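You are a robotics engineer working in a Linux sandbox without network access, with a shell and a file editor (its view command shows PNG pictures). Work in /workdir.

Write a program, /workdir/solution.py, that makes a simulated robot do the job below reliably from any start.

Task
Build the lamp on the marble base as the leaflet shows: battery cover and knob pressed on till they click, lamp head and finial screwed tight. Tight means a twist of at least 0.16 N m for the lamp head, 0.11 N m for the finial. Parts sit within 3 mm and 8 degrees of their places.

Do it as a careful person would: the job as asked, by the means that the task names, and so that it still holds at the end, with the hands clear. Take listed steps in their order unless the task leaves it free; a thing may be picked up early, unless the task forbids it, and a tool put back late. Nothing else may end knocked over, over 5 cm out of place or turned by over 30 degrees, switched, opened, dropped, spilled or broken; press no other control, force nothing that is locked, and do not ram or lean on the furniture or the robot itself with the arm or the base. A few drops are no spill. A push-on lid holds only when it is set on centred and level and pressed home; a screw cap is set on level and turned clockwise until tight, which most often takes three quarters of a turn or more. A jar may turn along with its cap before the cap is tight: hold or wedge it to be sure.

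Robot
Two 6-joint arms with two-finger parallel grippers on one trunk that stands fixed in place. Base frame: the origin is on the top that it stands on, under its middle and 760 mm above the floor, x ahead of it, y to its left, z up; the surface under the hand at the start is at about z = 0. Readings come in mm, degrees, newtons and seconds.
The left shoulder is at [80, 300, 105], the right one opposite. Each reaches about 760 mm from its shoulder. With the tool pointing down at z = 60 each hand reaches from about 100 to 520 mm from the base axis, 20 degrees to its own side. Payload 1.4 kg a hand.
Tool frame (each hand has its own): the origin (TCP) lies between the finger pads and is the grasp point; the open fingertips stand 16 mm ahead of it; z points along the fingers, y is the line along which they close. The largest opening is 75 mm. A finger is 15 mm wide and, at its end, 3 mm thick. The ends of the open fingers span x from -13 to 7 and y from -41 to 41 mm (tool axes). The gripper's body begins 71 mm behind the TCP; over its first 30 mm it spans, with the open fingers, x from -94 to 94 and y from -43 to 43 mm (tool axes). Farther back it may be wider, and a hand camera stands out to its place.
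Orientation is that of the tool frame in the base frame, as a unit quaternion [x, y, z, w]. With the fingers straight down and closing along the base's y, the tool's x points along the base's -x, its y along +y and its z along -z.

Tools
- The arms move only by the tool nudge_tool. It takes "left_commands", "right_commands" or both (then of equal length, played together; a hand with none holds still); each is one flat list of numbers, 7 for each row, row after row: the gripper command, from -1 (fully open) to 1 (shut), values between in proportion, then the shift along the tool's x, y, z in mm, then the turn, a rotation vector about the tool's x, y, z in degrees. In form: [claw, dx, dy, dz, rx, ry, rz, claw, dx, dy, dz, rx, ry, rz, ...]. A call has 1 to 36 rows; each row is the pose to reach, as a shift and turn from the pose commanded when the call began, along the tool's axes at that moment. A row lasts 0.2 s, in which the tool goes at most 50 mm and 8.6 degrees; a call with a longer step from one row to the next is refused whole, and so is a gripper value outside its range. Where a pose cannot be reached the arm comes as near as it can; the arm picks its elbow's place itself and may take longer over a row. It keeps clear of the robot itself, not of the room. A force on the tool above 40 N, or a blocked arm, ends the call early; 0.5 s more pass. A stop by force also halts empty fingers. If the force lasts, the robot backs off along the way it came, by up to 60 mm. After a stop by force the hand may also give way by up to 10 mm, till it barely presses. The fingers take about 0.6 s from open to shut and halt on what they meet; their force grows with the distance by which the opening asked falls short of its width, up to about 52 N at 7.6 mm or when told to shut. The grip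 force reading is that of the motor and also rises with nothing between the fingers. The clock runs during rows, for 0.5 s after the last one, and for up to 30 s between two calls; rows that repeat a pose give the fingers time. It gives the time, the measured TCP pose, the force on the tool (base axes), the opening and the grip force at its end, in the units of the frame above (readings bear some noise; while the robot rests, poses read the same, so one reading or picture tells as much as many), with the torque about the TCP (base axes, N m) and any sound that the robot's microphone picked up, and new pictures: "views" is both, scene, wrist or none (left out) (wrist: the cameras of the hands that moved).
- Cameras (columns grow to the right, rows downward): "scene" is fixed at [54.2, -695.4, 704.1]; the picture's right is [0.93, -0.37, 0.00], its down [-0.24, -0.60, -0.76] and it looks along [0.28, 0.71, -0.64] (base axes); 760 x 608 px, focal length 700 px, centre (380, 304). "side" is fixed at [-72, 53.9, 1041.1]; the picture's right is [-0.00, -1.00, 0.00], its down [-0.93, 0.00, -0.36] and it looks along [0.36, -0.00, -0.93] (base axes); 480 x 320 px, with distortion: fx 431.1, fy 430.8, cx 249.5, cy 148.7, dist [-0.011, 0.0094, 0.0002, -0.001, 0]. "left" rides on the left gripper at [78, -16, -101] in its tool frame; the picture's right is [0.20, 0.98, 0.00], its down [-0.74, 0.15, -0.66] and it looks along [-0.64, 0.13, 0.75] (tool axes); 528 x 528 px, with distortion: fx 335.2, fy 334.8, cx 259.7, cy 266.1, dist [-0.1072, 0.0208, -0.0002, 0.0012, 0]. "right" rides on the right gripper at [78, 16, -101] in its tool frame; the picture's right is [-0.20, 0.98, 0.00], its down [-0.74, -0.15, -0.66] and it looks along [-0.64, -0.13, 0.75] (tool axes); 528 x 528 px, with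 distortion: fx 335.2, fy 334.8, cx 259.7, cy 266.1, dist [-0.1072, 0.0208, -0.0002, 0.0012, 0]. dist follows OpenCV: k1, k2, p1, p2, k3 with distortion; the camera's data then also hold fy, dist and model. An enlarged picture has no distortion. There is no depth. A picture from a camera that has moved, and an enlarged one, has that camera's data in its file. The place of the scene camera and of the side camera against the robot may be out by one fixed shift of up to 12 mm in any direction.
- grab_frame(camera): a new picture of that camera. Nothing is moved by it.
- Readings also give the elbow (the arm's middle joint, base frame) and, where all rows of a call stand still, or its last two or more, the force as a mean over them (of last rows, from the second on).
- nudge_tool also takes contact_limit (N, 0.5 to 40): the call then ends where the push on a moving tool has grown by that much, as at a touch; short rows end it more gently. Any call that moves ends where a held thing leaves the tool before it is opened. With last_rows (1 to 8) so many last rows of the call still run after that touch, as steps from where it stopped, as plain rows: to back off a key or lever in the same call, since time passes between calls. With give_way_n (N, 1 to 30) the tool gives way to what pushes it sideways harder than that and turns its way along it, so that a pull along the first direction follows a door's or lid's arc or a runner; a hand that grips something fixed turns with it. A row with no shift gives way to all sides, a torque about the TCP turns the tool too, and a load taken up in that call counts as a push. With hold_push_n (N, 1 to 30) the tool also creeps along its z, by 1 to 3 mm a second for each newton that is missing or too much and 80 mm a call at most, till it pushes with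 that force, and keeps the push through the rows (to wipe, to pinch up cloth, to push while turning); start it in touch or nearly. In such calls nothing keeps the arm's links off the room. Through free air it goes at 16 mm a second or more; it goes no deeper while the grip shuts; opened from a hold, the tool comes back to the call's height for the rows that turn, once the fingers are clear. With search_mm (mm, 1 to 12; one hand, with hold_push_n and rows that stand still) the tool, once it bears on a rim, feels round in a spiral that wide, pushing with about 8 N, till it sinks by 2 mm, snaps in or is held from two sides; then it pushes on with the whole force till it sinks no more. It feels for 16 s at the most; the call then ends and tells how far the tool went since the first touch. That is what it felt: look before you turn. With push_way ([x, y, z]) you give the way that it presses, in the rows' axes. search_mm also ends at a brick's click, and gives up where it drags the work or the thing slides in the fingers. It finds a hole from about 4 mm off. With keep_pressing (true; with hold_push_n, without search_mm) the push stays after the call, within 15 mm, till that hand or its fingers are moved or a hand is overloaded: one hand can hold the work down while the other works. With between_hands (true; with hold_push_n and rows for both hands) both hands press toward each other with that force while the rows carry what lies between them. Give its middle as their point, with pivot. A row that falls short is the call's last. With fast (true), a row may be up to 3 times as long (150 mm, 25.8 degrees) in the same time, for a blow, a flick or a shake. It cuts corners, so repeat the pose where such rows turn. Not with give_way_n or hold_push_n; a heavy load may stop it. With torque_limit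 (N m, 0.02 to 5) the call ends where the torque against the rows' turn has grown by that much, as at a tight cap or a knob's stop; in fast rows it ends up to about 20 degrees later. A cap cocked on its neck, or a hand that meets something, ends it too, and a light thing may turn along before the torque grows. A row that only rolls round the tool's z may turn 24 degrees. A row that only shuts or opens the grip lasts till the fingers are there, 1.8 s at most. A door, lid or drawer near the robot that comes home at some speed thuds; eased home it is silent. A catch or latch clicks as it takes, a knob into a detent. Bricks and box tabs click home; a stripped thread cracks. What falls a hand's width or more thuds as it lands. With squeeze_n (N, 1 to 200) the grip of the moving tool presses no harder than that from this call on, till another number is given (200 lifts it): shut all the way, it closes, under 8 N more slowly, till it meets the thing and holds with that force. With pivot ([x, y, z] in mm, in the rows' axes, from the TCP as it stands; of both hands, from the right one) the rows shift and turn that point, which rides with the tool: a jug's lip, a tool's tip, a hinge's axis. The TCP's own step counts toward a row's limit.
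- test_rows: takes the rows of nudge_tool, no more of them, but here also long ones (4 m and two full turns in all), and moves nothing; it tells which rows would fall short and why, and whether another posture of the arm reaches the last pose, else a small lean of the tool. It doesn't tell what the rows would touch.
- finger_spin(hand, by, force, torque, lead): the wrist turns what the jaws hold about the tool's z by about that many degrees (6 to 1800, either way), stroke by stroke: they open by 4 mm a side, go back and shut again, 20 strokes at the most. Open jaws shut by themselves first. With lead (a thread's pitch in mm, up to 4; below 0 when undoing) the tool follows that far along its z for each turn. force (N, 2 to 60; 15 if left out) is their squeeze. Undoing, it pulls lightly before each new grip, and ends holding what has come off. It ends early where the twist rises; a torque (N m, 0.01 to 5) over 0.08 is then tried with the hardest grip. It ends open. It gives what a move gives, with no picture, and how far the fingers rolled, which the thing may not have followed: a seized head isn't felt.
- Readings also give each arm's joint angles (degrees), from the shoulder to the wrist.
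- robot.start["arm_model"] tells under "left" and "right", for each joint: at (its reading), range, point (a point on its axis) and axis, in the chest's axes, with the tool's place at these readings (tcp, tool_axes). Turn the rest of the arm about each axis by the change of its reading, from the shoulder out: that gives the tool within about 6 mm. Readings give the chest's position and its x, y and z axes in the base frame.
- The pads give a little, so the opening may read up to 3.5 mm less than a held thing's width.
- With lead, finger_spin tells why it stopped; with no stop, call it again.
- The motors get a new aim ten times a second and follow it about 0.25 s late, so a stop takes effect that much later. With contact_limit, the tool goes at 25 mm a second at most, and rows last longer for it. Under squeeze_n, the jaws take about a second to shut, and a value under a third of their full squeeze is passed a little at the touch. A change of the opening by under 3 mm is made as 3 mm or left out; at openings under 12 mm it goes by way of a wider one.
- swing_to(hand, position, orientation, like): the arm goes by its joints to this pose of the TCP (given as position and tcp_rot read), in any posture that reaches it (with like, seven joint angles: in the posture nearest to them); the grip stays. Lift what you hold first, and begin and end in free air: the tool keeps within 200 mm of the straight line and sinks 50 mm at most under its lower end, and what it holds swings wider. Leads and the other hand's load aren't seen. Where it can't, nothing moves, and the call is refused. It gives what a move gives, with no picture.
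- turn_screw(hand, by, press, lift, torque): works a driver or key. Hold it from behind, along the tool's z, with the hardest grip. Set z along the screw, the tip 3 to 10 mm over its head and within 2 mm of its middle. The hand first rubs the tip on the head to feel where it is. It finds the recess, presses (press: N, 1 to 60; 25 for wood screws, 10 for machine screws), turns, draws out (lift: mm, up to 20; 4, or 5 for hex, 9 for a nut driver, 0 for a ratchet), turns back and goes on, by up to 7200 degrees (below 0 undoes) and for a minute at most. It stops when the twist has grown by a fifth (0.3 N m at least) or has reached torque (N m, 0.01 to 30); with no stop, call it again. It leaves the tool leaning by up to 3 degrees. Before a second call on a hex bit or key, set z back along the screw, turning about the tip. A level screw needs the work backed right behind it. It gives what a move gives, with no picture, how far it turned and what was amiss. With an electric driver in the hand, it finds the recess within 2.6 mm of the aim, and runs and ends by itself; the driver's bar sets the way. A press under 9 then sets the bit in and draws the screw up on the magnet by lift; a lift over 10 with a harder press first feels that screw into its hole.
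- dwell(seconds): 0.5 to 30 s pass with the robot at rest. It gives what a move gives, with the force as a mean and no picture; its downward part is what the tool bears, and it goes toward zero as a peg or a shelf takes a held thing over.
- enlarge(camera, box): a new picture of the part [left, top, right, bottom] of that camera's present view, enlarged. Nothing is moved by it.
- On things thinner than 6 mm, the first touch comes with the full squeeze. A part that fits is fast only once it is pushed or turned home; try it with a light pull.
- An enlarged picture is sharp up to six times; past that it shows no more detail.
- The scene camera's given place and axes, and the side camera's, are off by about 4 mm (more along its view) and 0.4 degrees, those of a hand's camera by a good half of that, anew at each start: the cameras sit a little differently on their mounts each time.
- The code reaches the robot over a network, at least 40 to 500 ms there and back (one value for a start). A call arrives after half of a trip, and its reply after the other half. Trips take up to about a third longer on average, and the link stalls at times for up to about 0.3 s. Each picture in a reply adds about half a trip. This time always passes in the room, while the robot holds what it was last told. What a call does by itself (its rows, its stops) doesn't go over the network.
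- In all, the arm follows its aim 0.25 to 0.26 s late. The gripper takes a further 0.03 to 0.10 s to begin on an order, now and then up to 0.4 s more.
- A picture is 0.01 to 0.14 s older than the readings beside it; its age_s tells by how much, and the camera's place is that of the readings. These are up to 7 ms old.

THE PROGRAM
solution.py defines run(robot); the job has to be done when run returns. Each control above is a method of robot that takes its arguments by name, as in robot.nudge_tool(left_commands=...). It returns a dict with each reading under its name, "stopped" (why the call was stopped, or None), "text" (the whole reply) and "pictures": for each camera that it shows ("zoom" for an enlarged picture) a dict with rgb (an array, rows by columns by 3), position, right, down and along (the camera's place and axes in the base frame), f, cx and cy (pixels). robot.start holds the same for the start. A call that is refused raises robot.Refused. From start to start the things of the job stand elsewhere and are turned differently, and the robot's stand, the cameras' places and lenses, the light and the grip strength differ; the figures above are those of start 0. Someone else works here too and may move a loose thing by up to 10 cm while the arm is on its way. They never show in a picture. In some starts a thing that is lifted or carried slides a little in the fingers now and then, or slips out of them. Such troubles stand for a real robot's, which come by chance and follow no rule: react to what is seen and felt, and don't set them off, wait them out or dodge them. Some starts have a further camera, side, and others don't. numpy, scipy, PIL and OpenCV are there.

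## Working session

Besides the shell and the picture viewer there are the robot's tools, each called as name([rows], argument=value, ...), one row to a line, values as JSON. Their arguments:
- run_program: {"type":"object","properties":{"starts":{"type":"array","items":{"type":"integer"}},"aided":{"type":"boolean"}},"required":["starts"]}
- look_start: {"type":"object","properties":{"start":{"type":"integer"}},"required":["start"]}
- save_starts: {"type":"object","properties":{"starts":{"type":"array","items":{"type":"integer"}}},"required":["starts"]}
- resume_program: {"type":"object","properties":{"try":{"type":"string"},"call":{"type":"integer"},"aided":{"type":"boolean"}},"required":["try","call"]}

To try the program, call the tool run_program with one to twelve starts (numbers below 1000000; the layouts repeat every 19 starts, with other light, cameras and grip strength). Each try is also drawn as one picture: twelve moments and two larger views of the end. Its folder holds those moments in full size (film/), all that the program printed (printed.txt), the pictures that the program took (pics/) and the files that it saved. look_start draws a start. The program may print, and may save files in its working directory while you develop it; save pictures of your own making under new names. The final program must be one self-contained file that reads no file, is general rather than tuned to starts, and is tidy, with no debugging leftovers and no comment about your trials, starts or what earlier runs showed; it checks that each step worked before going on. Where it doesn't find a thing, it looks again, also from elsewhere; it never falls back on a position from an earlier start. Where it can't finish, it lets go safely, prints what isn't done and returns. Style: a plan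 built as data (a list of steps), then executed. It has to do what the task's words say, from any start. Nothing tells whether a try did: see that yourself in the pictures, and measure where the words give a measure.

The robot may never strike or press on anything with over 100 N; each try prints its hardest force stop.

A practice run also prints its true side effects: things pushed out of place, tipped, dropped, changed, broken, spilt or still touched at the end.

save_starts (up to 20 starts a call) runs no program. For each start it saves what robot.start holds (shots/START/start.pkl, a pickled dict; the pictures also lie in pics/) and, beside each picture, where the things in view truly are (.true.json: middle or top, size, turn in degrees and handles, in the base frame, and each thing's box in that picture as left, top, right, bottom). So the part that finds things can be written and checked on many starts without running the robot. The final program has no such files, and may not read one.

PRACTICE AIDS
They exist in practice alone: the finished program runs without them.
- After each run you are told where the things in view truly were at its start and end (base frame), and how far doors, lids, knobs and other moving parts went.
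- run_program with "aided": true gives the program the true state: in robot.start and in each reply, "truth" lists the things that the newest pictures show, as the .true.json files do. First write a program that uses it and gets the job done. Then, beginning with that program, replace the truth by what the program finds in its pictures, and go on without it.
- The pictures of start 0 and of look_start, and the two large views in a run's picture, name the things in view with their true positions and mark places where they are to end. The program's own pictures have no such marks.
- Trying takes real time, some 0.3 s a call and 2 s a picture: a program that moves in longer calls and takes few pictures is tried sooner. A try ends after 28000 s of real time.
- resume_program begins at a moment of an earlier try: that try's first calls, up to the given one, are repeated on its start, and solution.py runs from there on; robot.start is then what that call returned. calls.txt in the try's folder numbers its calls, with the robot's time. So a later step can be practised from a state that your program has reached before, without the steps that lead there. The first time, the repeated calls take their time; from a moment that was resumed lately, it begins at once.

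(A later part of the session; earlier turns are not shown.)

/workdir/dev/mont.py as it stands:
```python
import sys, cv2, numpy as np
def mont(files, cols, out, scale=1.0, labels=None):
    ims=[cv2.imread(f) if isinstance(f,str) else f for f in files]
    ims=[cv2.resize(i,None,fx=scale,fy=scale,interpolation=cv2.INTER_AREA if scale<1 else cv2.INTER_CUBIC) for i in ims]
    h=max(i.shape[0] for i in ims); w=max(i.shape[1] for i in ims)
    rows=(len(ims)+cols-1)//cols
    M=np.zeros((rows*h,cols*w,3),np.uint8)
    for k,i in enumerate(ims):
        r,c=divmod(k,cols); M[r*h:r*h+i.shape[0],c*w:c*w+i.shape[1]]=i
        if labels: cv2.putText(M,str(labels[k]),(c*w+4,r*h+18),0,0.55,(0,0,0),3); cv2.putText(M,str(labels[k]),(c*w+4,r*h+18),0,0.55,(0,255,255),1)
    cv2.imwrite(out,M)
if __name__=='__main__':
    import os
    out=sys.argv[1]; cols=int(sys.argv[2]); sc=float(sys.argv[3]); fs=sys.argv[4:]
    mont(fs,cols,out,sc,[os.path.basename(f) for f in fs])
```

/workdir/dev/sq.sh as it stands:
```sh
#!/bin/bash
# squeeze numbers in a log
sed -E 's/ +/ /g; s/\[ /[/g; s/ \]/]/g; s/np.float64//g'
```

```bash
cd /workdir/dev; cat lg.sh; W=220 ./lg.sh 018_start15 "cameras|fingers|settle miss|^ +File|~~" | tail -70; cat src/80_lamp.py
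```

```text
#!/bin/bash
# digest of a log: lg.sh RUN [extra grep -v pattern]
awk '/^ +tap /{t++;next} /settle miss/{m=$0;next} /follow short|picture [0-9]/{next} /^ +send /{if($0!~/stopped|reach|heard|\[\(/)next} {if(m){print "   ["t+0" taps]"m;m="";t=0} print}' /workdir/runs/$1/log.txt | /workdir/dev/sq.sh | sed -E "s/\{'left'.*//" | grep -vE "${2:-^$}" | cut -c1-${W:-210}
STEP lampshade
 way -9.030002575498434 ('left', 58, (-4.0)) relay -inf
 locate lampshade [0.64 0.3 0.05] [-0. 0. -0.] support 0.53 0.28
 locate lampshade [-0.31 0.31 -0.05] [-0. 0. -0.] support 0.47 0.37
 inspect lampshade [0.53 -0.42 -0.01] [0.46 0.62 -0.72] held y -0.55 support 0.84
 watch [76.54 -27.14 102.19 60.87 130.1 -81.35] [-182.04 -206.84 151.56] shows 166.48848002294736
 watch [68.32 -36.48 106.99 57.73 130.84 108.77] [-289.15 -40.98 142.64] shows 121.60667581515385
 sight [-0.19 -1.09 -0.15] [0.46 0.06 0.37] support [0.7 0.72 0.86] off [0.24 0.73 188.61] lean 0.6 [5, 6, 7]
 sight [1.09 1.38 0.15] [0. -0.11 0.01] support [0.86 0.7 0.68] off [1.81 2.29 177.06] lean 1.0 [8, 9, 10]
 sight [-0.4 -0.57 -0.] [-0.02 -0.02 0.18] support [0.68 0.69 0.78] off [-0.13 -0.03 177.06] lean 0.8 [11, 12, 13]
 sight [0.33 0.41 0.13] [0.08 -0.07 -0.02] support [0.87 0.69 0.68] off [1.09 1.28 177.12] lean 1.0 [14, 15, 16]
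 sight [-2.09 1.52 0.71] [1.27 1.21 -0.14] support [0.68 0.76 0.77] off [-3.07 3.54 167.06] lean 3.2 [17, 18, 19]
 lowered [0.57 0.07 2.97] wanted [0.5 -0.09 0.]
 weight lampshade 1.01
 sight [-0.44 -0.94 1.57] [-0.01 0.1 -0.] support [0.77 0.73] off [-0.51 -0.91 152.07] lean 0.1 [20, 21]
 CHECK lampshade [-0.51 -0.91 1.57] 0.1
CHECKPOINT 208 next step 14 [] wall 988 cpu 38
STEP finial
 way -15.854565788403251 ('left', 44, (-5.9)) relay -inf
 locate finial [-0.49 0.14 0.39] [-0. 0. 0.] support 0.58 0.16
 locate finial [1.28 -0.06 0.48] [0. 0. 0.] support 0.5 0.46
 inspect finial [0.3 0.34 -0.53] [-0.05 0.71 0.05] held y -0.09 support 0.58
 watch [1.94 -10.33 94.56 46.98 35.65 -34.14] [-77.17 -268.91 16.36] shows 29.615199269509226
 sight [-0.05 -0.73 1.01] [0.11 -0.18 0.02] support [0.52 0.55] off [-1.84 -2.97 262.45] lean 0.2 [25, 26]
 sight [-0.01 0.05 -0.54] [0.44 0.01 0.02] support [0.49 0.55] off [-0.64 0.42 246.8] lean 1.6 [27, 28]
 sight [0.13 0.74 0.83] [-0.66 -0.78 -0.] support [0.45 0.52] off [-0.2 0. 244.18] lean 0.6 [29, 30]
 sight [1.56 -0.8 0.13] [0.06 0.58 -0.01] support [0.48 0.47] off [0.94 -0.71 247.35] lean 1.0 [31, 32]
 sight [-0.47 -0.33 -0.17] [0.69 0.67 -0.01] support [0.49 0.48] off [-0.86 -0.29 249.44] lean 1.7 [33, 34]
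 sight [-0.6 0.64 0.03] [-0.82 -1.59 0.02] support [0.47 0.42] off [-0.04 -0.1 244.11] lean 0.3 [35, 36]
 sight [0.3 0.03 -0.74] [-0.71 -0.68 -0.05] support [0.46 0.54] off [0.02 -0.33 248.32] lean 1.4 [37, 38]
 sight [-0.44 -0.33 0.37] [0.03 0.24 -0.01] support [0.47 0.42] off [-0.18 -0.24 244.08] lean 0.5 [39, 40]
TROUBLE the finial does not go on [' self.enter(hold, step, yaw)', ' File "solution.py", line 1756, in enter']
 weight finial 1.03
cover left [0. 0.89 1.3 2.17]
 found finial [205.93 242.9 5.18] 0 0 0.59
 way -15.858684237279228 ('left', 44, (-5.9)) relay -inf
 locate finial [1.46 0.79 0.89] [-0. 0. 0.] support 0.54 0.19
 locate finial [-0.22 -1.44 0.16] [0. -0. -0.] support 0.49 0.4
 inspect finial [0.03 0.13 -0.33] [-0.07 0.35 0.07] held y -0.09 support 0.57
 watch [1.27 -8.51 87.36 54.72 35.92 -36.21] [-80.89 -274.83 37.28] shows 30.13382779289861
 sight [0.88 -1.18 1.23] [0.01 -0.28 -0.] support [0.49 0.56] off [0.24 -3.74 263.59] lean 0.5 [47, 48]
 sight [-0.33 0.43 -0.1] [-0.89 -0.97 -0.01] support [0.58 0.5] off [-1.24 0.55 256.45] lean 2.3 [49, 50]
 sight [-0.18 -0.18 -0.49] [-0.33 -0.37 -0.02] support [0.47 0.46] off [0.04 -0.46 244.22] lean 1.4 [51, 52]
 sight [0.24 0.08 0.24] [-1.04 -1.15 -0.03] support [0.5 0.52] off [-0.04 -0.48 250.49] lean 1.8 [53, 54]
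 sight [1.18 -0.56 -0.93] [0.16 0.25 -0.02] support [0.48 0.52] off [0.37 -0.43 244.26] lean 1.0 [55, 56]
 sight [-0.28 0.3 -0.3] [-1.03 -1.57 -0.02] support [0.55 0.5] off [-1.15 0.36 247.78] lean 1.7 [57, 58]
 sight [0.62 -0.29 0.74] [0.03 0.22 -0.02] support [0.47 0.54] off [0.04 -0.31 244.22] lean 0.9 [59, 60]
TROUBLE the finial does not go on [' self.enter(hold, step, yaw)', ' File "solution.py", line 1756, in enter']
 weight finial 1.1
cover left [0. 1. 1.76 2.]
 found finial [205.39 239.24 5.16] 0 0 0.6
 way -15.930894673689009 ('left', 44, (-5.9)) relay -inf
 locate finial [0.68 1.21 0.61] [-0. 0. 0.] support 0.54 0.19
 locate finial [0.51 -1.1 0.2] [0. -0. 0.] support 0.51 0.34
 inspect finial [-0.04 0.2 -0.45] [0. 1.15 -0.01] held y 0.21 support 0.57
 watch [9.32 -13.81 86.96 54.44 48.82 -25.94] [-117.48 -248.51 59.98] shows 31.376177341632644
 sight [0.52 -1.07 0.96] [-0.53 -0.95 0.01] support [0.43 0.54] off [-0.05 -2.67 261.88] lean 1.1 [67, 68]
 sight [0.46 -0.22 -1.65] [0.19 0.48 0.01] support [0.48 0.4] off [-0.23 -0.33 244.54] lean 0.9 [69, 70]
 sight [0.37 0.1 0.81] [-0.01 0.21 0.] support [0.39 0.44] off [0.11 -0.57 244.31] lean 0.3 [71, 72]
 sight [0.08 0.06 -0.43] [0.15 0.19 -0.01] support [0.49 0.56] off [-0.74 0.4 248.71] lean 0.4 [73, 74]
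 sight [-0.05 0.8 0.36] [-0.49 -0.58 -0.] support [0.46 0.46] off [0.15 0.05 244.17] lean 0.3 [75, 76]
 sight [-0.49 -0.08 -0.04] [0.79 0.98 -0.] support [0.5 0.53] off [-0.88 0.2 248.91] lean 1.1 [77, 78]
 sight [-0.24 -0.51 -0.46] [-0.13 -0.37 -0.02] support [0.44 0.43] off [0.4 -0.87 244.35] lean 0.2 [79, 80]
TROUBLE the finial does not go on [' self.enter(hold, step, yaw)', ' File "solution.py", line 1756, in enter']
Traceback (most recent call last):
<run_path>.Trouble: the finial could not be fitted



# ---------------------------------------------------------------- building the lamp

STATIONS = [(-140, 0), (-165, 30), (-165, -30), (-110, 50), (-110, -50), (-200, 0)]
APPROACH, GAP = 18.0, 5.0
EASY = -25.0


@dataclass
class Step:
    """A part, its seat in the frame of the base, and how it gets there."""
    name: str
    seat: tuple
    guide: str          # the thing that it goes onto or into
    gates: tuple        # the heights of its foot at which it has to be lined up with the guide
    finish: str = "rest"
    mouth: float = 0.0  # the height, over its foot, of the hole that the guide enters
    tight: float = 0.0  # the twist, in N m, that a screwed part must bear
    squeeze: float = 0.0    # the grip, in N, under which the fingers slip on it at a twist safely over that


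class Builder:
    def __init__(self, rig, survey):
        self.rig, self.survey, self.things, self.hands = rig, survey, rig.things, Hands(rig)
        self.built, self.eyes = ["base"], []

    def seat(self, step, yaw=0.0, height=None):
        return self.things["base"][1] @ standing([*step.seat[:2], step.seat[2] if height is None else height], yaw)

    def best_way(self, step, frame, known):
        """The worth of the best way to take a part from a pose straight to its seat, the hold, and its turn there."""
        def worth(hold, yaw):
            gate = self.seat(step, yaw, step.gates[-1])
            key = hold.arm.side, *(gate @ hold.grip)[:3].round(2).ravel()
            if key not in known:
                heights = step.gates[0] - step.gates[-1] + APPROACH, -8
                known[key] = self.hands.worth(step.name, hold, gate, heights, EASE)
            return known[key]

        def whole(hold, yaw):
            twist = 0.5 * worth(hold, yaw - 45) if step.finish == "screw" else 0
            return hold.worth + worth(hold, yaw) + twist, hold, yaw

        yaws = np.arange(0, 360, PARTS[step.name].period or 15)
        ways = itertools.starmap(whole, itertools.product(self.hands.holds(step.name, frame), yaws))
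        return max(ways, key=lambda way: way[0], default=(-np.inf, None, 0))

    def best_relay(self, step, known):
        """The worth of the best way by a free place on the table, the hold, and the poses to let go and to rest in."""
        part, frame = PARTS[step.name], self.things[step.name][1]
        holds, lying = self.hands.holds(step.name, frame), lean_of(frame) > 40
        lean = np.degrees(np.arctan2(frame[2, 1], frame[2, 2]))
        manners = [(0, np.copysign(rest, lean)) for rest in (12, 24, 33)] + [(lean, lean)] if lying else [(0, 0)]
        best = -np.inf, None, None, None
        for place in floor_under(self.things, apply(self.things["base"][1], np.c_[STATIONS, np.zeros(len(STATIONS))])):
            @functools.cache
            def onward(yaw, lean):
                there = part.resting(place, yaw, lean)
                handiness = len(self.hands.holds(step.name, there)) - 120 if lean else -np.inf
                return max(self.best_way(step, there, known)[0], handiness)

            for (rest, release), yaw in itertools.product(manners, range(0, 360, 30 if lying or part.period else 360)):
                settled = part.resting(place, yaw, rest)
                if clearance([(part.solid, settled)], [thing for name, thing in self.things.items() if name != step.name]) < 12:
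                    continue
                for hold in sorted(holds, key=lambda hold: -hold.worth)[:16 if lying else 4]:
                    for spin in range(0, 360, 360 if lying or part.period else 30):
                        let_go = part.resting(place, yaw + spin, release)
                        worth = hold.worth + self.hands.worth(step.name, hold, let_go) - ((release - rest) / 12) ** 2
                        if worth / 2 > best[0] and (worth := worth / 2 + onward(yaw, rest)) > best[0]:
                            best = worth, hold, let_go, settled
            if best[0] > EASY - 5:
                break
        return best

    def fetch(self, step):
        """Takes a part so that it can go to its seat, if need be after setting it down elsewhere first."""
        known = {}
        for relays in range(3):
            worth, hold, yaw = self.best_way(step, self.things[step.name][1], known)
            relay = self.best_relay(step, known) if worth < (-np.inf, EASY)[relays == 0] or worth == -np.inf else (-np.inf,)
            log('  way', worth, hold and (hold.arm.side, round(180 - lean_of(hold.grip)), round(hold.worth, 1)), 'relay', relay[0])  # DEV
            if max(worth, relay[0]) == -np.inf:
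                break
            hold = relay[1] if relay[0] > worth else hold
            self.hands.take(step.name, hold)
            if relay[0] <= worth:
                return hold, yaw
            self.hands.set_down(step.name, *relay[1:])
        raise Trouble(f"no grip takes the {step.name} to its seat")

    def lamp(self):
        return [self.things[name] for name in self.built]

    def watch(self, arm, step, goal):
        """Chooses two postures, this arm's own if it will do, from which the part and its guide show from two sides."""
        watcher, solid, lamp = self.rig.other(arm), PARTS[step.name].solid, self.lamp()
        guide, mouth = self.things[step.guide], apply(goal, step.mouth * UP)

        def shows(view):
            shown = (Outline(view, solid, goal, lamp),
                     Outline(view, *guide, lamp + [(solid, goal)],
                             lambda points: np.linalg.norm(apply(guide[1], points) - mouth, axis=1) < 45))
            return np.sqrt(np.prod([edges.lengths @ edges.normals[:, 0] ** 2 for edges in shown]))

        def merit(view):
            across = abs(np.cross(unit((mouth - first.eye) * [1, 1, 0]), unit((mouth - view.eye) * [1, 1, 0]))[2])
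            return across * shows(view) * (0.02 + view.inside(view.project(mouth), 70))

        first, self.eyes = self.rig.foresee(arm, arm.q), [(arm, None)]
        for _ in range(2 if step.mouth else 1):
            self.eyes.append((watcher, self.rig.vantage(watcher, mouth, merit, *((90, (-125, 125)) if step.mouth else ()))))
            first = self.rig.foresee(*self.eyes[-1])
            log('    watch', self.eyes[-1][1], first.eye - mouth, 'shows', shows(first))  # DEV

    def sight(self, step, frame, spreads, span, axes=np.eye(3)):
        """A part's pose against the lamp, near where it is thought to be, and how well the pictures show it there."""
        solid, views = PARTS[step.name].solid, []
        self.eyes.reverse()
        for arm, q in self.eyes:
            if q is not None:
                self.rig.go(arm, q)
            views.append(self.rig.look_closely(arm, apply(frame, ((step.mouth + solid.height) / 2 - 18) * UP), max(135, 2.2 * solid.radius)))
        seen = relate(views, solid, frame, spreads, self.lamp(), apply(frame, step.mouth * UP), span, axes)
        sure = [support([view], solid, seen, 0.4, self.lamp()) for view in views]
        log('    sight', (seen - frame)[:3, 3], turn_of(seen @ inverse(frame)), 'support', np.round(sure, 2), 'off', (inverse(self.seat(step, 0, 0)) @ seen)[:3, 3], 'lean', round(lean_of(seen), 1), [v.number for v in views]); [show(view, [(solid, seen), *self.lamp()]) for view in views]  # DEV
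        return seen, max(sure)

    def measure(self, arm, step):
        """Measures the held part against the lamp."""
        solid, held = arm.load
        seen, sure = self.sight(step, arm.tool() @ held, [2, 2, 2, 1, 3, 1], 8, arm.tool()[:3, :3])
        if sure < BARELY_SEEN:
            raise Trouble(f"the {step.name} is not in the fingers as it should be")
        arm.load = solid, inverse(arm.tool()) @ seen
        return seen

    def aim(self, step, yaw, height):
        """The part's pose at a height on the axis of its guide."""
        goal, guide = self.seat(step, yaw, height), self.things[step.guide][1]
        if step.guide != "base":
            goal[:2, 3] = (guide[:3, 3] + (height - guide[2, 3]) * guide[:3, 2])[:2]
        return goal

    def bring(self, arm, step, goal, sideways=0.45, height=1.6, tries=8):
        """Settles the held part on a pose."""
        held, heading = arm.load[1], 0.8 if PARTS[step.name].period == 180 else 3.0
        return arm.settle(goal @ inverse(held), apply(held, step.mouth * UP), (sideways, height, 1.3, heading), tries)

    def enter(self, hold, step, yaw):
        """Lines the held part up over its guide and lowers it a little way onto it."""
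        arm, above = hold.arm, self.aim(step, yaw, step.gates[0] + APPROACH)
        gate, over = (self.aim(step, yaw, step.gates[-1] + gap) for gap in (0, GAP))
        self.rig.reach(arm, above @ inverse(arm.load[1]))
        if step.mouth:
            arm.glide(shifted(gate, APPROACH * UP) @ inverse(arm.load[1]), 15)
        self.watch(arm, step, over)
        self.measure(arm, step)
        for _ in range(3):
            arm.glide(over @ inverse(arm.load[1]), 15)
            for _ in range(3):
                self.bring(arm, step, over)
                if np.linalg.norm(apply(inverse(over) @ self.measure(arm, step), step.mouth * UP)[:2]) < 1.0:
                    break
            self.bring(arm, step, over)
            self.bring(arm, step, gate, 0.7, 1.5, 4)
            self.bring(arm, step, shifted(gate, -5 * UP), 1.5, 2.0, 2)
            if apply(inverse(gate), self.measure(arm, step)[:3, 3])[2] < (-0.7 if step.finish == "screw" else -1.5):
                return
        raise Trouble(f"the {step.name} does not go on")

    def lower(self, arm, step, yaw):
        """Lowers the part till it is seated or the palm comes near the rod."""
        goal = self.aim(step, yaw, step.seat[2]) @ inverse(arm.load[1])
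        while clearance([(PALM, goal), (CAMERA, goal)], self.things.values()) < 4 and goal[2, 3] < arm.tool()[2, 3]:
            goal = shifted(goal, 2 * UP)
        arm.glide(goal, 12, free=False)
        log('    lowered', (inverse(self.seat(step)) @ arm.tool() @ arm.load[1])[:3, 3], 'wanted', (inverse(self.seat(step)) @ goal @ arm.load[1])[:3, 3])  # DEV

    def press(self, arm, step, yaw):
        """Pushes the held part down, harder and harder, till it clicks or, if it has no catch, till it is seated."""
        arm.set_opening(0, squeeze_n=45)
        for force in (14, 24, 34, 42):
            q = arm.chain.solve(self.aim(step, yaw, step.seat[2]) @ inverse(arm.load[1]), arm.q)
            if q is None:
                break
            arm.send([q + arm.pushing(q, -share * force * UP) for share in (0.3, 0.6, 0.85, 1, 1, 1, 0.6, 0.2, 0)])
            log('    press', force, arm.sounds)  # DEV
            if "snap" in arm.sounds or step.finish == "push" and self.height(step, self.measure(arm, step)) < 1.2:
                return
        raise Trouble(f"the {step.name} does not go home")

    def height(self, step, frame):
        """How far a part is over its seat."""
        return (frame - self.seat(step))[2, 3]

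    def best_sweep(self, step):
        """The hold with which a hand can circle farthest round a part on the lamp, at its start, and how far."""
        part, frame, sweeps = PARTS[step.name], self.things[step.name][1], []
        for arm, tilt in itertools.product(self.rig.arms.values(), part.tilts):
            facing, run = heading_of(apply(inverse(frame), arm.chain.points[0])) + 180, 0
            for heading in facing + np.arange(-70, 71, 5):
                hold = Hold(arm, part.grip(heading, tilt), part.width)
                run = run + 5 if self.hands.worth(step.name, hold, frame, (2, -8)) > -12 else 0
                sweeps.append((run - 15, hold))
        sweep, hold = max(sweeps, key=lambda each: each[0])
        if sweep < 25:
            raise Trouble(f"no hand has room to turn the {step.name}")
        hold.grip = standing((0, 0, 0), -5) @ hold.grip
        return hold, sweep

    def screw(self, step):
        """Turns a part that is started on its thread, stroke by stroke, till it is so tight that the fingers slip."""
        hold, sweep = self.best_sweep(step)
        arm, tool, pivot = hold.arm, self.things[step.name][1] @ hold.grip, self.things[step.name][1][:3, 3]
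        start, hold.grip = hold.grip, standing((0, 0, 0), -sweep / 2) @ hold.grip
        self.hands.straddle(step.name, hold, tool, turned(tool, -sweep * UP, pivot))
        frame = self.things[step.name][1]
        pivot, yaw, firm = frame[:3, 3].copy(), heading_of(frame[:3, 0]), 0
        floor = pivot[2] - max(self.height(step, frame), 0)
        log('    screw', arm.side, sweep, pivot - self.seat(step)[:3, 3])  # DEV
        for stroke in range(MOST_STROKES):
            squeeze, limit = SQUEEZES[firm]
            self.hands.close(step.name, hold, squeeze)
            before, stopped = arm.tool(), False
            try:
                arm.circle(before, pivot, -sweep if stroke else -sweep / 2, push=0.7, free=False, torque_limit=limit)
            except Stopped:
                stopped = True
            if firm: self.rig.robot.grab_frame(camera='scene')  # DEV
            change = arm.tool() @ inverse(before)
            drift, twist = apply(change, pivot) - pivot, arm.reply[f"{arm.side}_torque"][2]
            log('    STROKE', stroke, SQUEEZES[firm], stopped, 'turned', turn_of(change), 'drift', drift, 'T', arm.reply[arm.side + '_torque'], 'F', arm.reply[arm.side + '_wrist_force'], arm.reply[arm.side + '_grip_force'], arm.opening, arm.sounds)  # DEV
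            arm.set_opening(hold.width + PLAY)
            if turn_of(change)[2] < -40:
                pivot[:2] += np.clip(0.5 * np.linalg.solve(np.eye(2) - change[:2, :2], drift[:2]), -1, 1)
            pivot[2] = max(floor, pivot[2] + PITCH * turn_of(change)[2] / 360)
            firm += stopped or firm > 0 or stroke > 32
            if firm == len(SQUEEZES) or 'crack' in arm.sounds:
                self.hands.back_off(arm)
                return
            tool = standing(pivot, yaw) @ start
            back = turn_of(tool @ inverse(arm.tool()))[2]
            arm.circle(turned(tool, -back * UP, pivot), pivot, back)
            arm.settle(tool, PAD, (1.5, 1.5, 1.5, 4), 3)
        raise Trouble(f"the {step.name} does not get tight")

    def is_near(self, step, frame):
        return np.linalg.norm((frame - self.seat(step))[:2, 3]) < 15

    def is_on(self, step, frame):
        """Whether a part at this pose is on its guide."""
        x, y, z = apply(inverse(self.seat(step, 0, 0)), frame[:3, 3])
        return np.hypot(x, y) < 8 and z < step.gates[-1] - 0.5

    def find_on_lamp(self, step, frame):
        """Looks for a part on its guide, first from where the hands are and then from better places."""
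        part, seat = PARTS[step.name], self.seat(step, heading_of((inverse(self.seat(step)) @ frame)[:3, 0]))
        for anew, guess in ((False, seat), (True, seat), (True, frame)):
            if anew:
                for arm in self.rig.arms.values():
                    self.rig.go(arm, self.rig.vantage(arm, apply(guess, part.solid.middle), lambda view: Outline(
                        view, part.solid, guess, self.lamp()).lengths.sum(), stay=False))
            self.eyes = [(arm, None) for arm in self.rig.arms.values()]
            seen, sure = self.sight(step, guess, [1, 1, 3, 1.5, 1.5, 5 * (part.period > 0)], 9)
            if sure > WELL_SEEN and self.is_on(step, seen):
                self.things[step.name] = part.solid, seen
                return True
        return False

    def check(self, step):
        """Makes sure that a part is on its seat."""
        if not self.find_on_lamp(step, self.things[step.name][1]):
            raise Trouble(f"the {step.name} is not on the lamp")
        miss = inverse(self.seat(step)) @ self.things[step.name][1]
        log('    CHECK', step.name, miss[:3, 3], round(lean_of(miss), 1))  # DEV
        if np.linalg.norm(miss[:3, 3]) > 2.8 or lean_of(miss) > 6:
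            raise Trouble(f"the {step.name} is {np.linalg.norm(miss[:3, 3]):.1f} mm off its seat")

    def attempt(self, step):
        """Brings a part from where it is, which may be part of the way onto its guide, to its seat."""
        frame = self.things[step.name][1]
        if not self.is_on(step, frame):
            hold, yaw = self.fetch(step)
            hold.arm.sounds = ""
            self.enter(hold, step, yaw)
            self.seat_held(hold, step, yaw)
        elif step.finish != "screw":
            hold = max(self.hands.holds(step.name, frame), key=lambda hold: hold.worth, default=None)
            if hold is None:
                raise Trouble(f"no grip reaches the {step.name} on the lamp")
            self.hands.grasp(step.name, hold)
            self.watch(hold.arm, step, frame)
            self.seat_held(hold, step, heading_of((inverse(self.seat(step)) @ frame)[:3, 0]))
        if step.finish == "screw":
            self.screw(step)
        self.check(step)

    def seat_held(self, hold, step, yaw):
        """Seats a held part that is on its guide, or starts it on its thread, and lets go."""
        arm = hold.arm
        if step.finish == "screw":
            frame = arm.tool() @ arm.load[1]
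            self.rig.go(self.rig.other(arm), self.rig.other(arm).rest)
            arm.circle(arm.tool(), frame[:3, 3], -FIRST_TURN, push=1.5, free=False)
            frame = self.aim(step, yaw, step.gates[-1] - 2.5)
        else:
            self.lower(arm, step, yaw)
            if step.finish != "rest":
                self.press(arm, step, yaw)
            frame = arm.tool() @ arm.load[1]
        self.hands.let_go(step.name, hold, frame)

    def free_hands(self, step):
        """Leaves a held part on its guide or puts it back, and draws both hands clear of things."""
        if hold := self.hands.hold:
            hold.arm.set_opening(0)
            frame = hold.arm.tool() @ hold.arm.load[1]
            if self.is_on(step, frame) or hold.arm.opening < 3:
                self.hands.let_go(step.name, hold, frame)
            else:
                if self.is_near(step, frame):
                    hold.arm.glide(shifted(hold.arm.tool(), max(step.gates[0] + APPROACH - frame[2, 3], 5) * UP), 15)
                self.hands.set_down(step.name, hold, hold.origin, hold.origin)
        for arm in self.rig.arms.values():
            if self.rig.gap(arm, arm.q) < 8:
                arm.set_opening(max(arm.asked_opening, arm.opening + EASE * (arm.asked_opening == 0)))
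                self.hands.back_off(arm)

    def recover(self, step):
        """Frees the hands and finds the part again, on the lamp or on the table."""
        self.free_hands(step)
        frame = self.things.get(step.name, self.things["base"])[1]
        if not (self.is_near(step, frame) and self.find_on_lamp(step, frame)):
            self.survey.seek([step.name], frame[:3, 3])

    def do(self, step):
        for count in range(ATTEMPTS):
            try:
                if count:
                    self.recover(step)
                self.attempt(step)
                self.built.append(step.name)
                return
            except Trouble as trouble:
                print(f"{step.name}: {trouble}")
                log('TROUBLE', trouble, traceback.format_exc().splitlines()[-5:-1:2])  # DEV
        raise Trouble(f"the {step.name} could not be fitted")


ATTEMPTS, MOST_STROKES, PITCH, FIRST_TURN = 3, 45, 1.25, 35.0
SQUEEZES, OPTIONS = (1, 1), {}
STUD_TOP = 244.0
PLAN = [
    Step("battery pack", (*WELL, 20), "base", (SLAB_TOP,), "push"),
    Step("dimmer knob", (*STEM, 32), "base", (40.5,), "click"),
    Step("battery cover", (*WELL, 32), "base", (42,), "click"),
    Step("column foot", (0, 0, 32), "base", (ROD_TOP,)),
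    Step("clear block", (0, 0, 44), "base", (ROD_TOP,)),
    Step("first ring", (0, 0, 70), "base", (ROD_TOP,)),
    Step("amber block", (0, 0, 80), "base", (ROD_TOP,)),
    Step("second ring", (0, 0, 104), "base", (ROD_TOP,)),
    Step("green block", (0, 0, 114), "base", (ROD_TOP,)),
    Step("third ring", (0, 0, 134), "base", (ROD_TOP,)),
    Step("red bead", (0, 0, 144), "base", (ROD_TOP,)),
    Step("lamp head", (0, 0, 162), "base", (ROD_TOP,), "screw", tight=0.16, squeeze=9),
    Step("diffuser tube", (0, 0, 178), "lamp head", (STUD_TOP, 183)),
    Step("lampshade", (0, 0, 150.5), "lamp head", (STUD_TOP, 171.5), mouth=73),
    Step("finial", (0, 0, 237.3), "lamp head", (STUD_TOP,), "screw", tight=0.13, squeeze=9),
]
```

View /workdir/runs/018_start15/film.png

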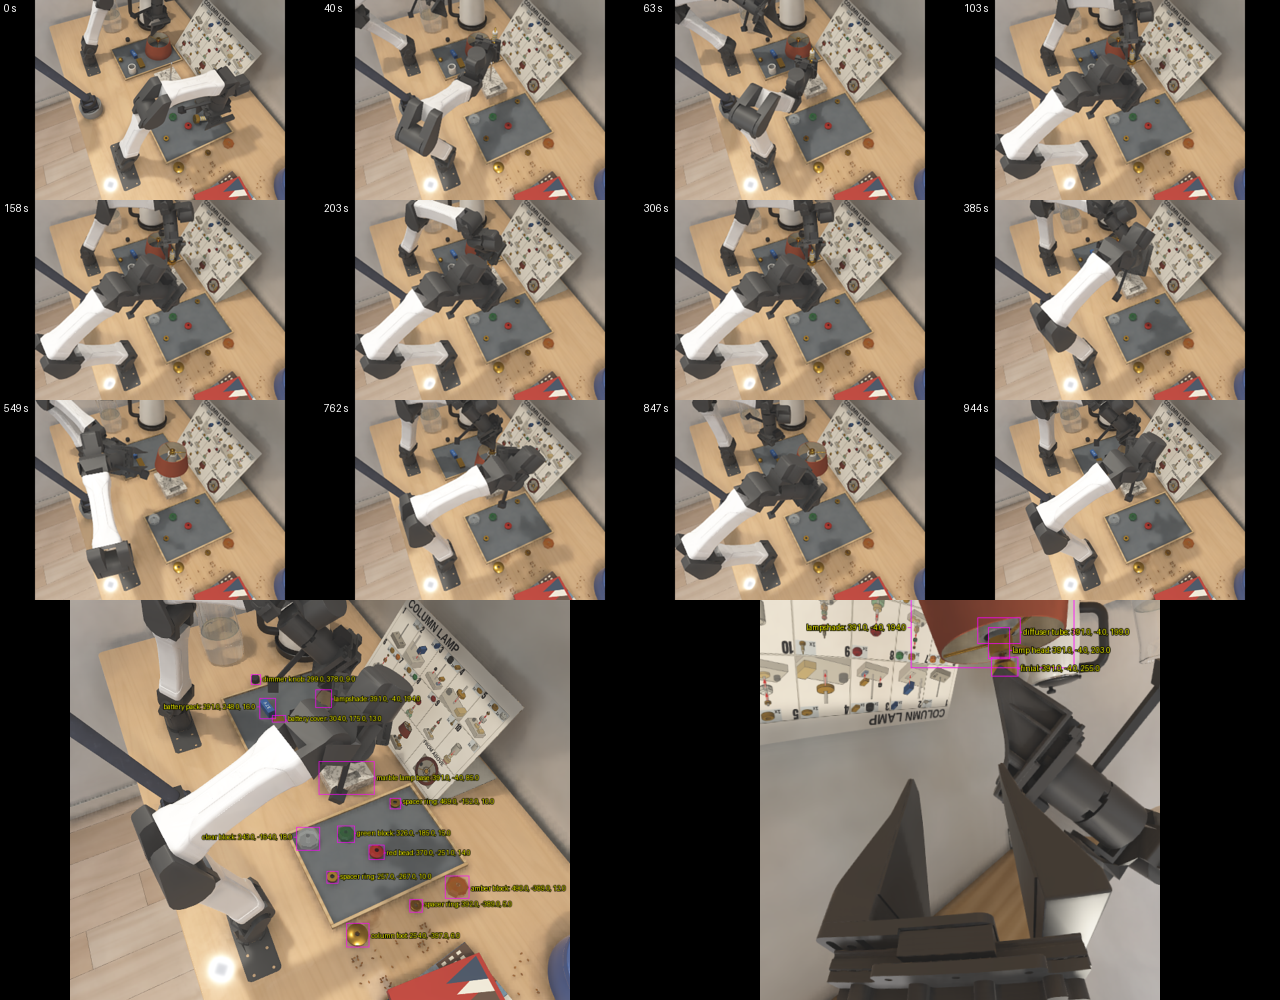

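```bash
cd /workdir/dev; cat src/52_parts.py src/50_models.py; python3 mont.py m.jpg 3 0.8 ../runs/018_start15/v0{25,26,33,34,39,40}.jpg
```

```text
# ---------------------------------------------------------------- the parts

ALL_ROUND = range(0, 360, 15)
FLATS = np.arange(22.5, 360, 45)
STEEP = (40, 36, 43, 32, 28)
GENTLE = (15, 22, 8, 30, 38, 0, 45)
SQUARE = (0, 90, 180, 270)
OVER_RIM = 7.5
LYING_TILTS = (-22, -14, -6, 1, 8, 20, 34, 43)

# Colours, as the middle and the spread of the three tones.
BRASS = (2.9, 0.57, -0.12), (0.3, 0.1, 0.05)
AMBER = (2.85, 0.58, 0.0), (0.2, 0.1, 0.04)
GREEN = (2.77, 0.0, -0.23), (0.2, 0.12, 0.08)
RED = (2.78, 0.58, 0.27), (0.2, 0.15, 0.07)
RUST = (2.78, 0.55, 0.14), (0.2, 0.15, 0.06)
BLUE = (2.8, -0.38, 0.02), (0.25, 0.15, 0.06)
WHITE = (3.15, 0.08, 0.0), (0.13, 0.1, 0.04)
BLACK = (2.58, 0.03, 0.0), (0.13, 0.08, 0.04)


@dataclass(eq=False)
class Part:
    """A part's shape, upright on its own origin, and how it is held."""
    solid: Solid
    colour: tuple
    period: float               # the turn about its axis after which it is the same again; 0 if it is round
    width: float                # between the fingers
    tips: float                 # the height of the fingertips over its foot
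    tilts: tuple                # of the grips, the best one first
    headings: object = ALL_ROUND    # of the grips, in its own frame
    leans: tuple = (0,)         # the turns about its x at which it comes to rest
    weight: float = 0.4         # in N

    def grip(self, heading, tilt, tips=None):
        """The tool's pose in the part's frame."""
        axes = hand_axes(heading, tilt)
        return pose(((tips or self.tips) - ((TIP_CORNERS - PAD) @ axes[2]).min()) * UP, axes) @ pose(-PAD)

    def grips(self, frame, raised=False):
        """For the part in this pose, each way to grip it: the tool's pose in its frame, its width there, and a cost."""
        if lean_of(frame) < 40:
            for (rank, tilt), heading in itertools.product(enumerate(self.tilts), self.headings):
                width = np.ptp(self.solid.corners @ way(heading + 90)) if self.period else self.width
                yield self.grip(heading, tilt, max(self.tips, OVER_RIM * raised)), width, rank + (width - self.width) / 6
            return
        corners, belly = apply(frame, self.solid.corners), apply(frame, [0, 0, min(self.solid.height / 2, self.tips + 7)])
        for flip, tilt in itertools.product(SQUARE if self.headings == SQUARE else (0, 180), LYING_TILTS):
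            axes = hand_axes(heading_of(frame[:3, 2]) + flip, tilt)
            lift = max(0, corners[:, 2].min() + max(1.5, OVER_RIM * raised) - belly[2] - ((TIP_CORNERS - PAD) @ axes[2]).min())
            yield inverse(frame) @ pose(belly + lift * UP, axes) @ pose(-PAD), np.ptp(corners @ axes[:, 1]), 0

    def resting(self, place, yaw, lean=0):
        """Its pose when it rests with its lower body over a place on a level top."""
        axes = turn([0, 0, yaw]) @ turn([lean, 0, 0])
        return pose(place - 8 * axes[:, 2] * [1, 1, 0] - (self.solid.corners @ axes[2]).min() * UP, axes)


def drilled(profile, hole, sides=48):
    rims = [(circle(hole, profile[-1][1], sides), UP), (circle(hole, 0, sides), -UP)]
    return Solid([lathe(profile, sides)], rims, 1)


def chamfered(radius, height, chamfer, hole, sides=48):
    return drilled([(radius - chamfer, 0), (radius, chamfer), (radius, height - chamfer), (radius - chamfer, height)],
                   hole, sides)


def block(radius, height, colour):
    return Part(chamfered(radius, height, 5, 5, 8), colour, 45, 2 * radius * np.cos(np.pi / 8), 3, STEEP, FLATS)


RING = Part(chamfered(12, 10, 1, 5), BRASS, 0, 24, 1.5, STEEP)
PARTS = {
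    "battery pack": Part(Solid([box(52, 20, 0, 22)], (), 1), BLUE, 180, 20, 13.5, GENTLE, SQUARE, (0, 90)),
    "dimmer knob": Part(Solid([lathe([(12, 0), (12, 15.5), (10.5, 17)])], (), 1), BLACK, 0, 24, 4, GENTLE),
    "battery cover": Part(Solid([box(61, 29, 0, 16)], (), 1), BRASS, 180, 29, 4, GENTLE, SQUARE),
    "column foot": Part(drilled([(22, 0), (22, 8), (17, 10), (11, 11.4), (5, 12)], 4.8), BRASS, 0, 44, 1.5, STEEP,
                        weight=1.0),
    "clear block": block(26, 26, WHITE),
    "amber block": block(23, 24, AMBER),
    "green block": block(19, 20, GREEN),
    "first ring": RING, "second ring": RING, "third ring": RING,
    "red bead": Part(chamfered(16, 18, 5, 4.8), RED, 0, 32, 2.5, STEEP),
    "lamp head": Part(Solid([lathe([(19, 0), (20, 1), (20, 15.2)]), lathe([(13.6, 15.2), (13.6, 21.2)]),
                             lathe([(10.2, 21.2), (10.2, 61)]), lathe([(2.8, 61), (2.8, 81.2), (2, 82)], 24)],
                            [(circle(4.8, 0), -UP)], 1), BRASS, 0, 40, 1.5, (42, 38), leans=(102, 0), weight=1.3),
    "diffuser tube": Part(drilled([(19, 0), (19, 42)], 15.2), WHITE, 0, 38, 4, (42, 46, 38)),
    "lampshade": Part(Solid([lathe([(75, 0), (60, 78)], 64), lathe([(11.8, 72.8), (11.8, 86.6)])],
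                            [(circle(3.6, 86.6), UP), (circle(58, 78, 64), UP)], window=(57, 78)),
                      RUST, 0, 24, 79, (58, 54, 62), weight=0.8),
    "finial": Part(Solid([lathe([(8, 0), (8, 5)]), lathe([(11.7, 5), (11.7, 15.7), (8, 21.2), (0.5, 23)])], (), 1),
                   BRASS, 0, 23.4, 5.5, (44, 47, 40)),
}


# ---------------------------------------------------------------- the things on the table

SLAB_TOP, ROD_TOP, WELL, STEM = 32.0, 170.0, (0.0, -52.0), (0.0, 52.0)
BASE = Solid([box(110, 150, 2, SLAB_TOP),
              lathe([(4, SLAB_TOP), (4, ROD_TOP - 2.3), (2.8, ROD_TOP)], 24),
              lathe([(3, SLAB_TOP), (3, SLAB_TOP + 8), (2.5, SLAB_TOP + 8.5)], 16, STEM)],
             [(oblong(54, 22, SLAB_TOP, WELL), UP)], faint_above=ROD_TOP - 3)
TRAY_FLOOR = 5.0
RAILS = [box(330, 6, 0, 11, (0, 117)), box(330, 6, 0, 11, (0, -117)), box(6, 240, 0, 11, (162, 0)),
         box(6, 240, 0, 11, (-162, 0))]
TRAY = Solid(RAILS + [box(329, 239, 0, TRAY_FLOOR)], [(oblong(318, 228, TRAY_FLOOR), UP)], spacing=4)
TRAY_RIM = Solid(RAILS, spacing=4)
TRAY_BESIDE_BASE = {"left": (-40.0, 230.0), "right": (-30.0, -235.0)}

# Room that the hands keep out of: behind the base, where the leaflet leans, and past the trays.
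BEHIND_BASE = Solid([np.array([[x, y, z] for x, z in ((132, 0), (400, 0), (400, 290), (305, 290)) for y in (-225, 225)])],
                    spacing=15)
PAST_TRAY = {"left": Solid([box(400, 200, 0, 270, (260, 265)), box(400, 200, 0, 215, (-100, 333))], spacing=15),
             "right": Solid([box(700, 200, 0, 100, (0, -360))], spacing=15)}
UNSEEN_PARTS = Solid([box(470, 380, 0, 95)], spacing=15)
MAST = Solid([lathe([(65, 0), (65, 60)], 12), box(120, 70, 0, 500, (-30, 0))], spacing=15)
ARM_FOOT = Solid([lathe([(62, 0), (62, 150)], 12)], spacing=10)
```

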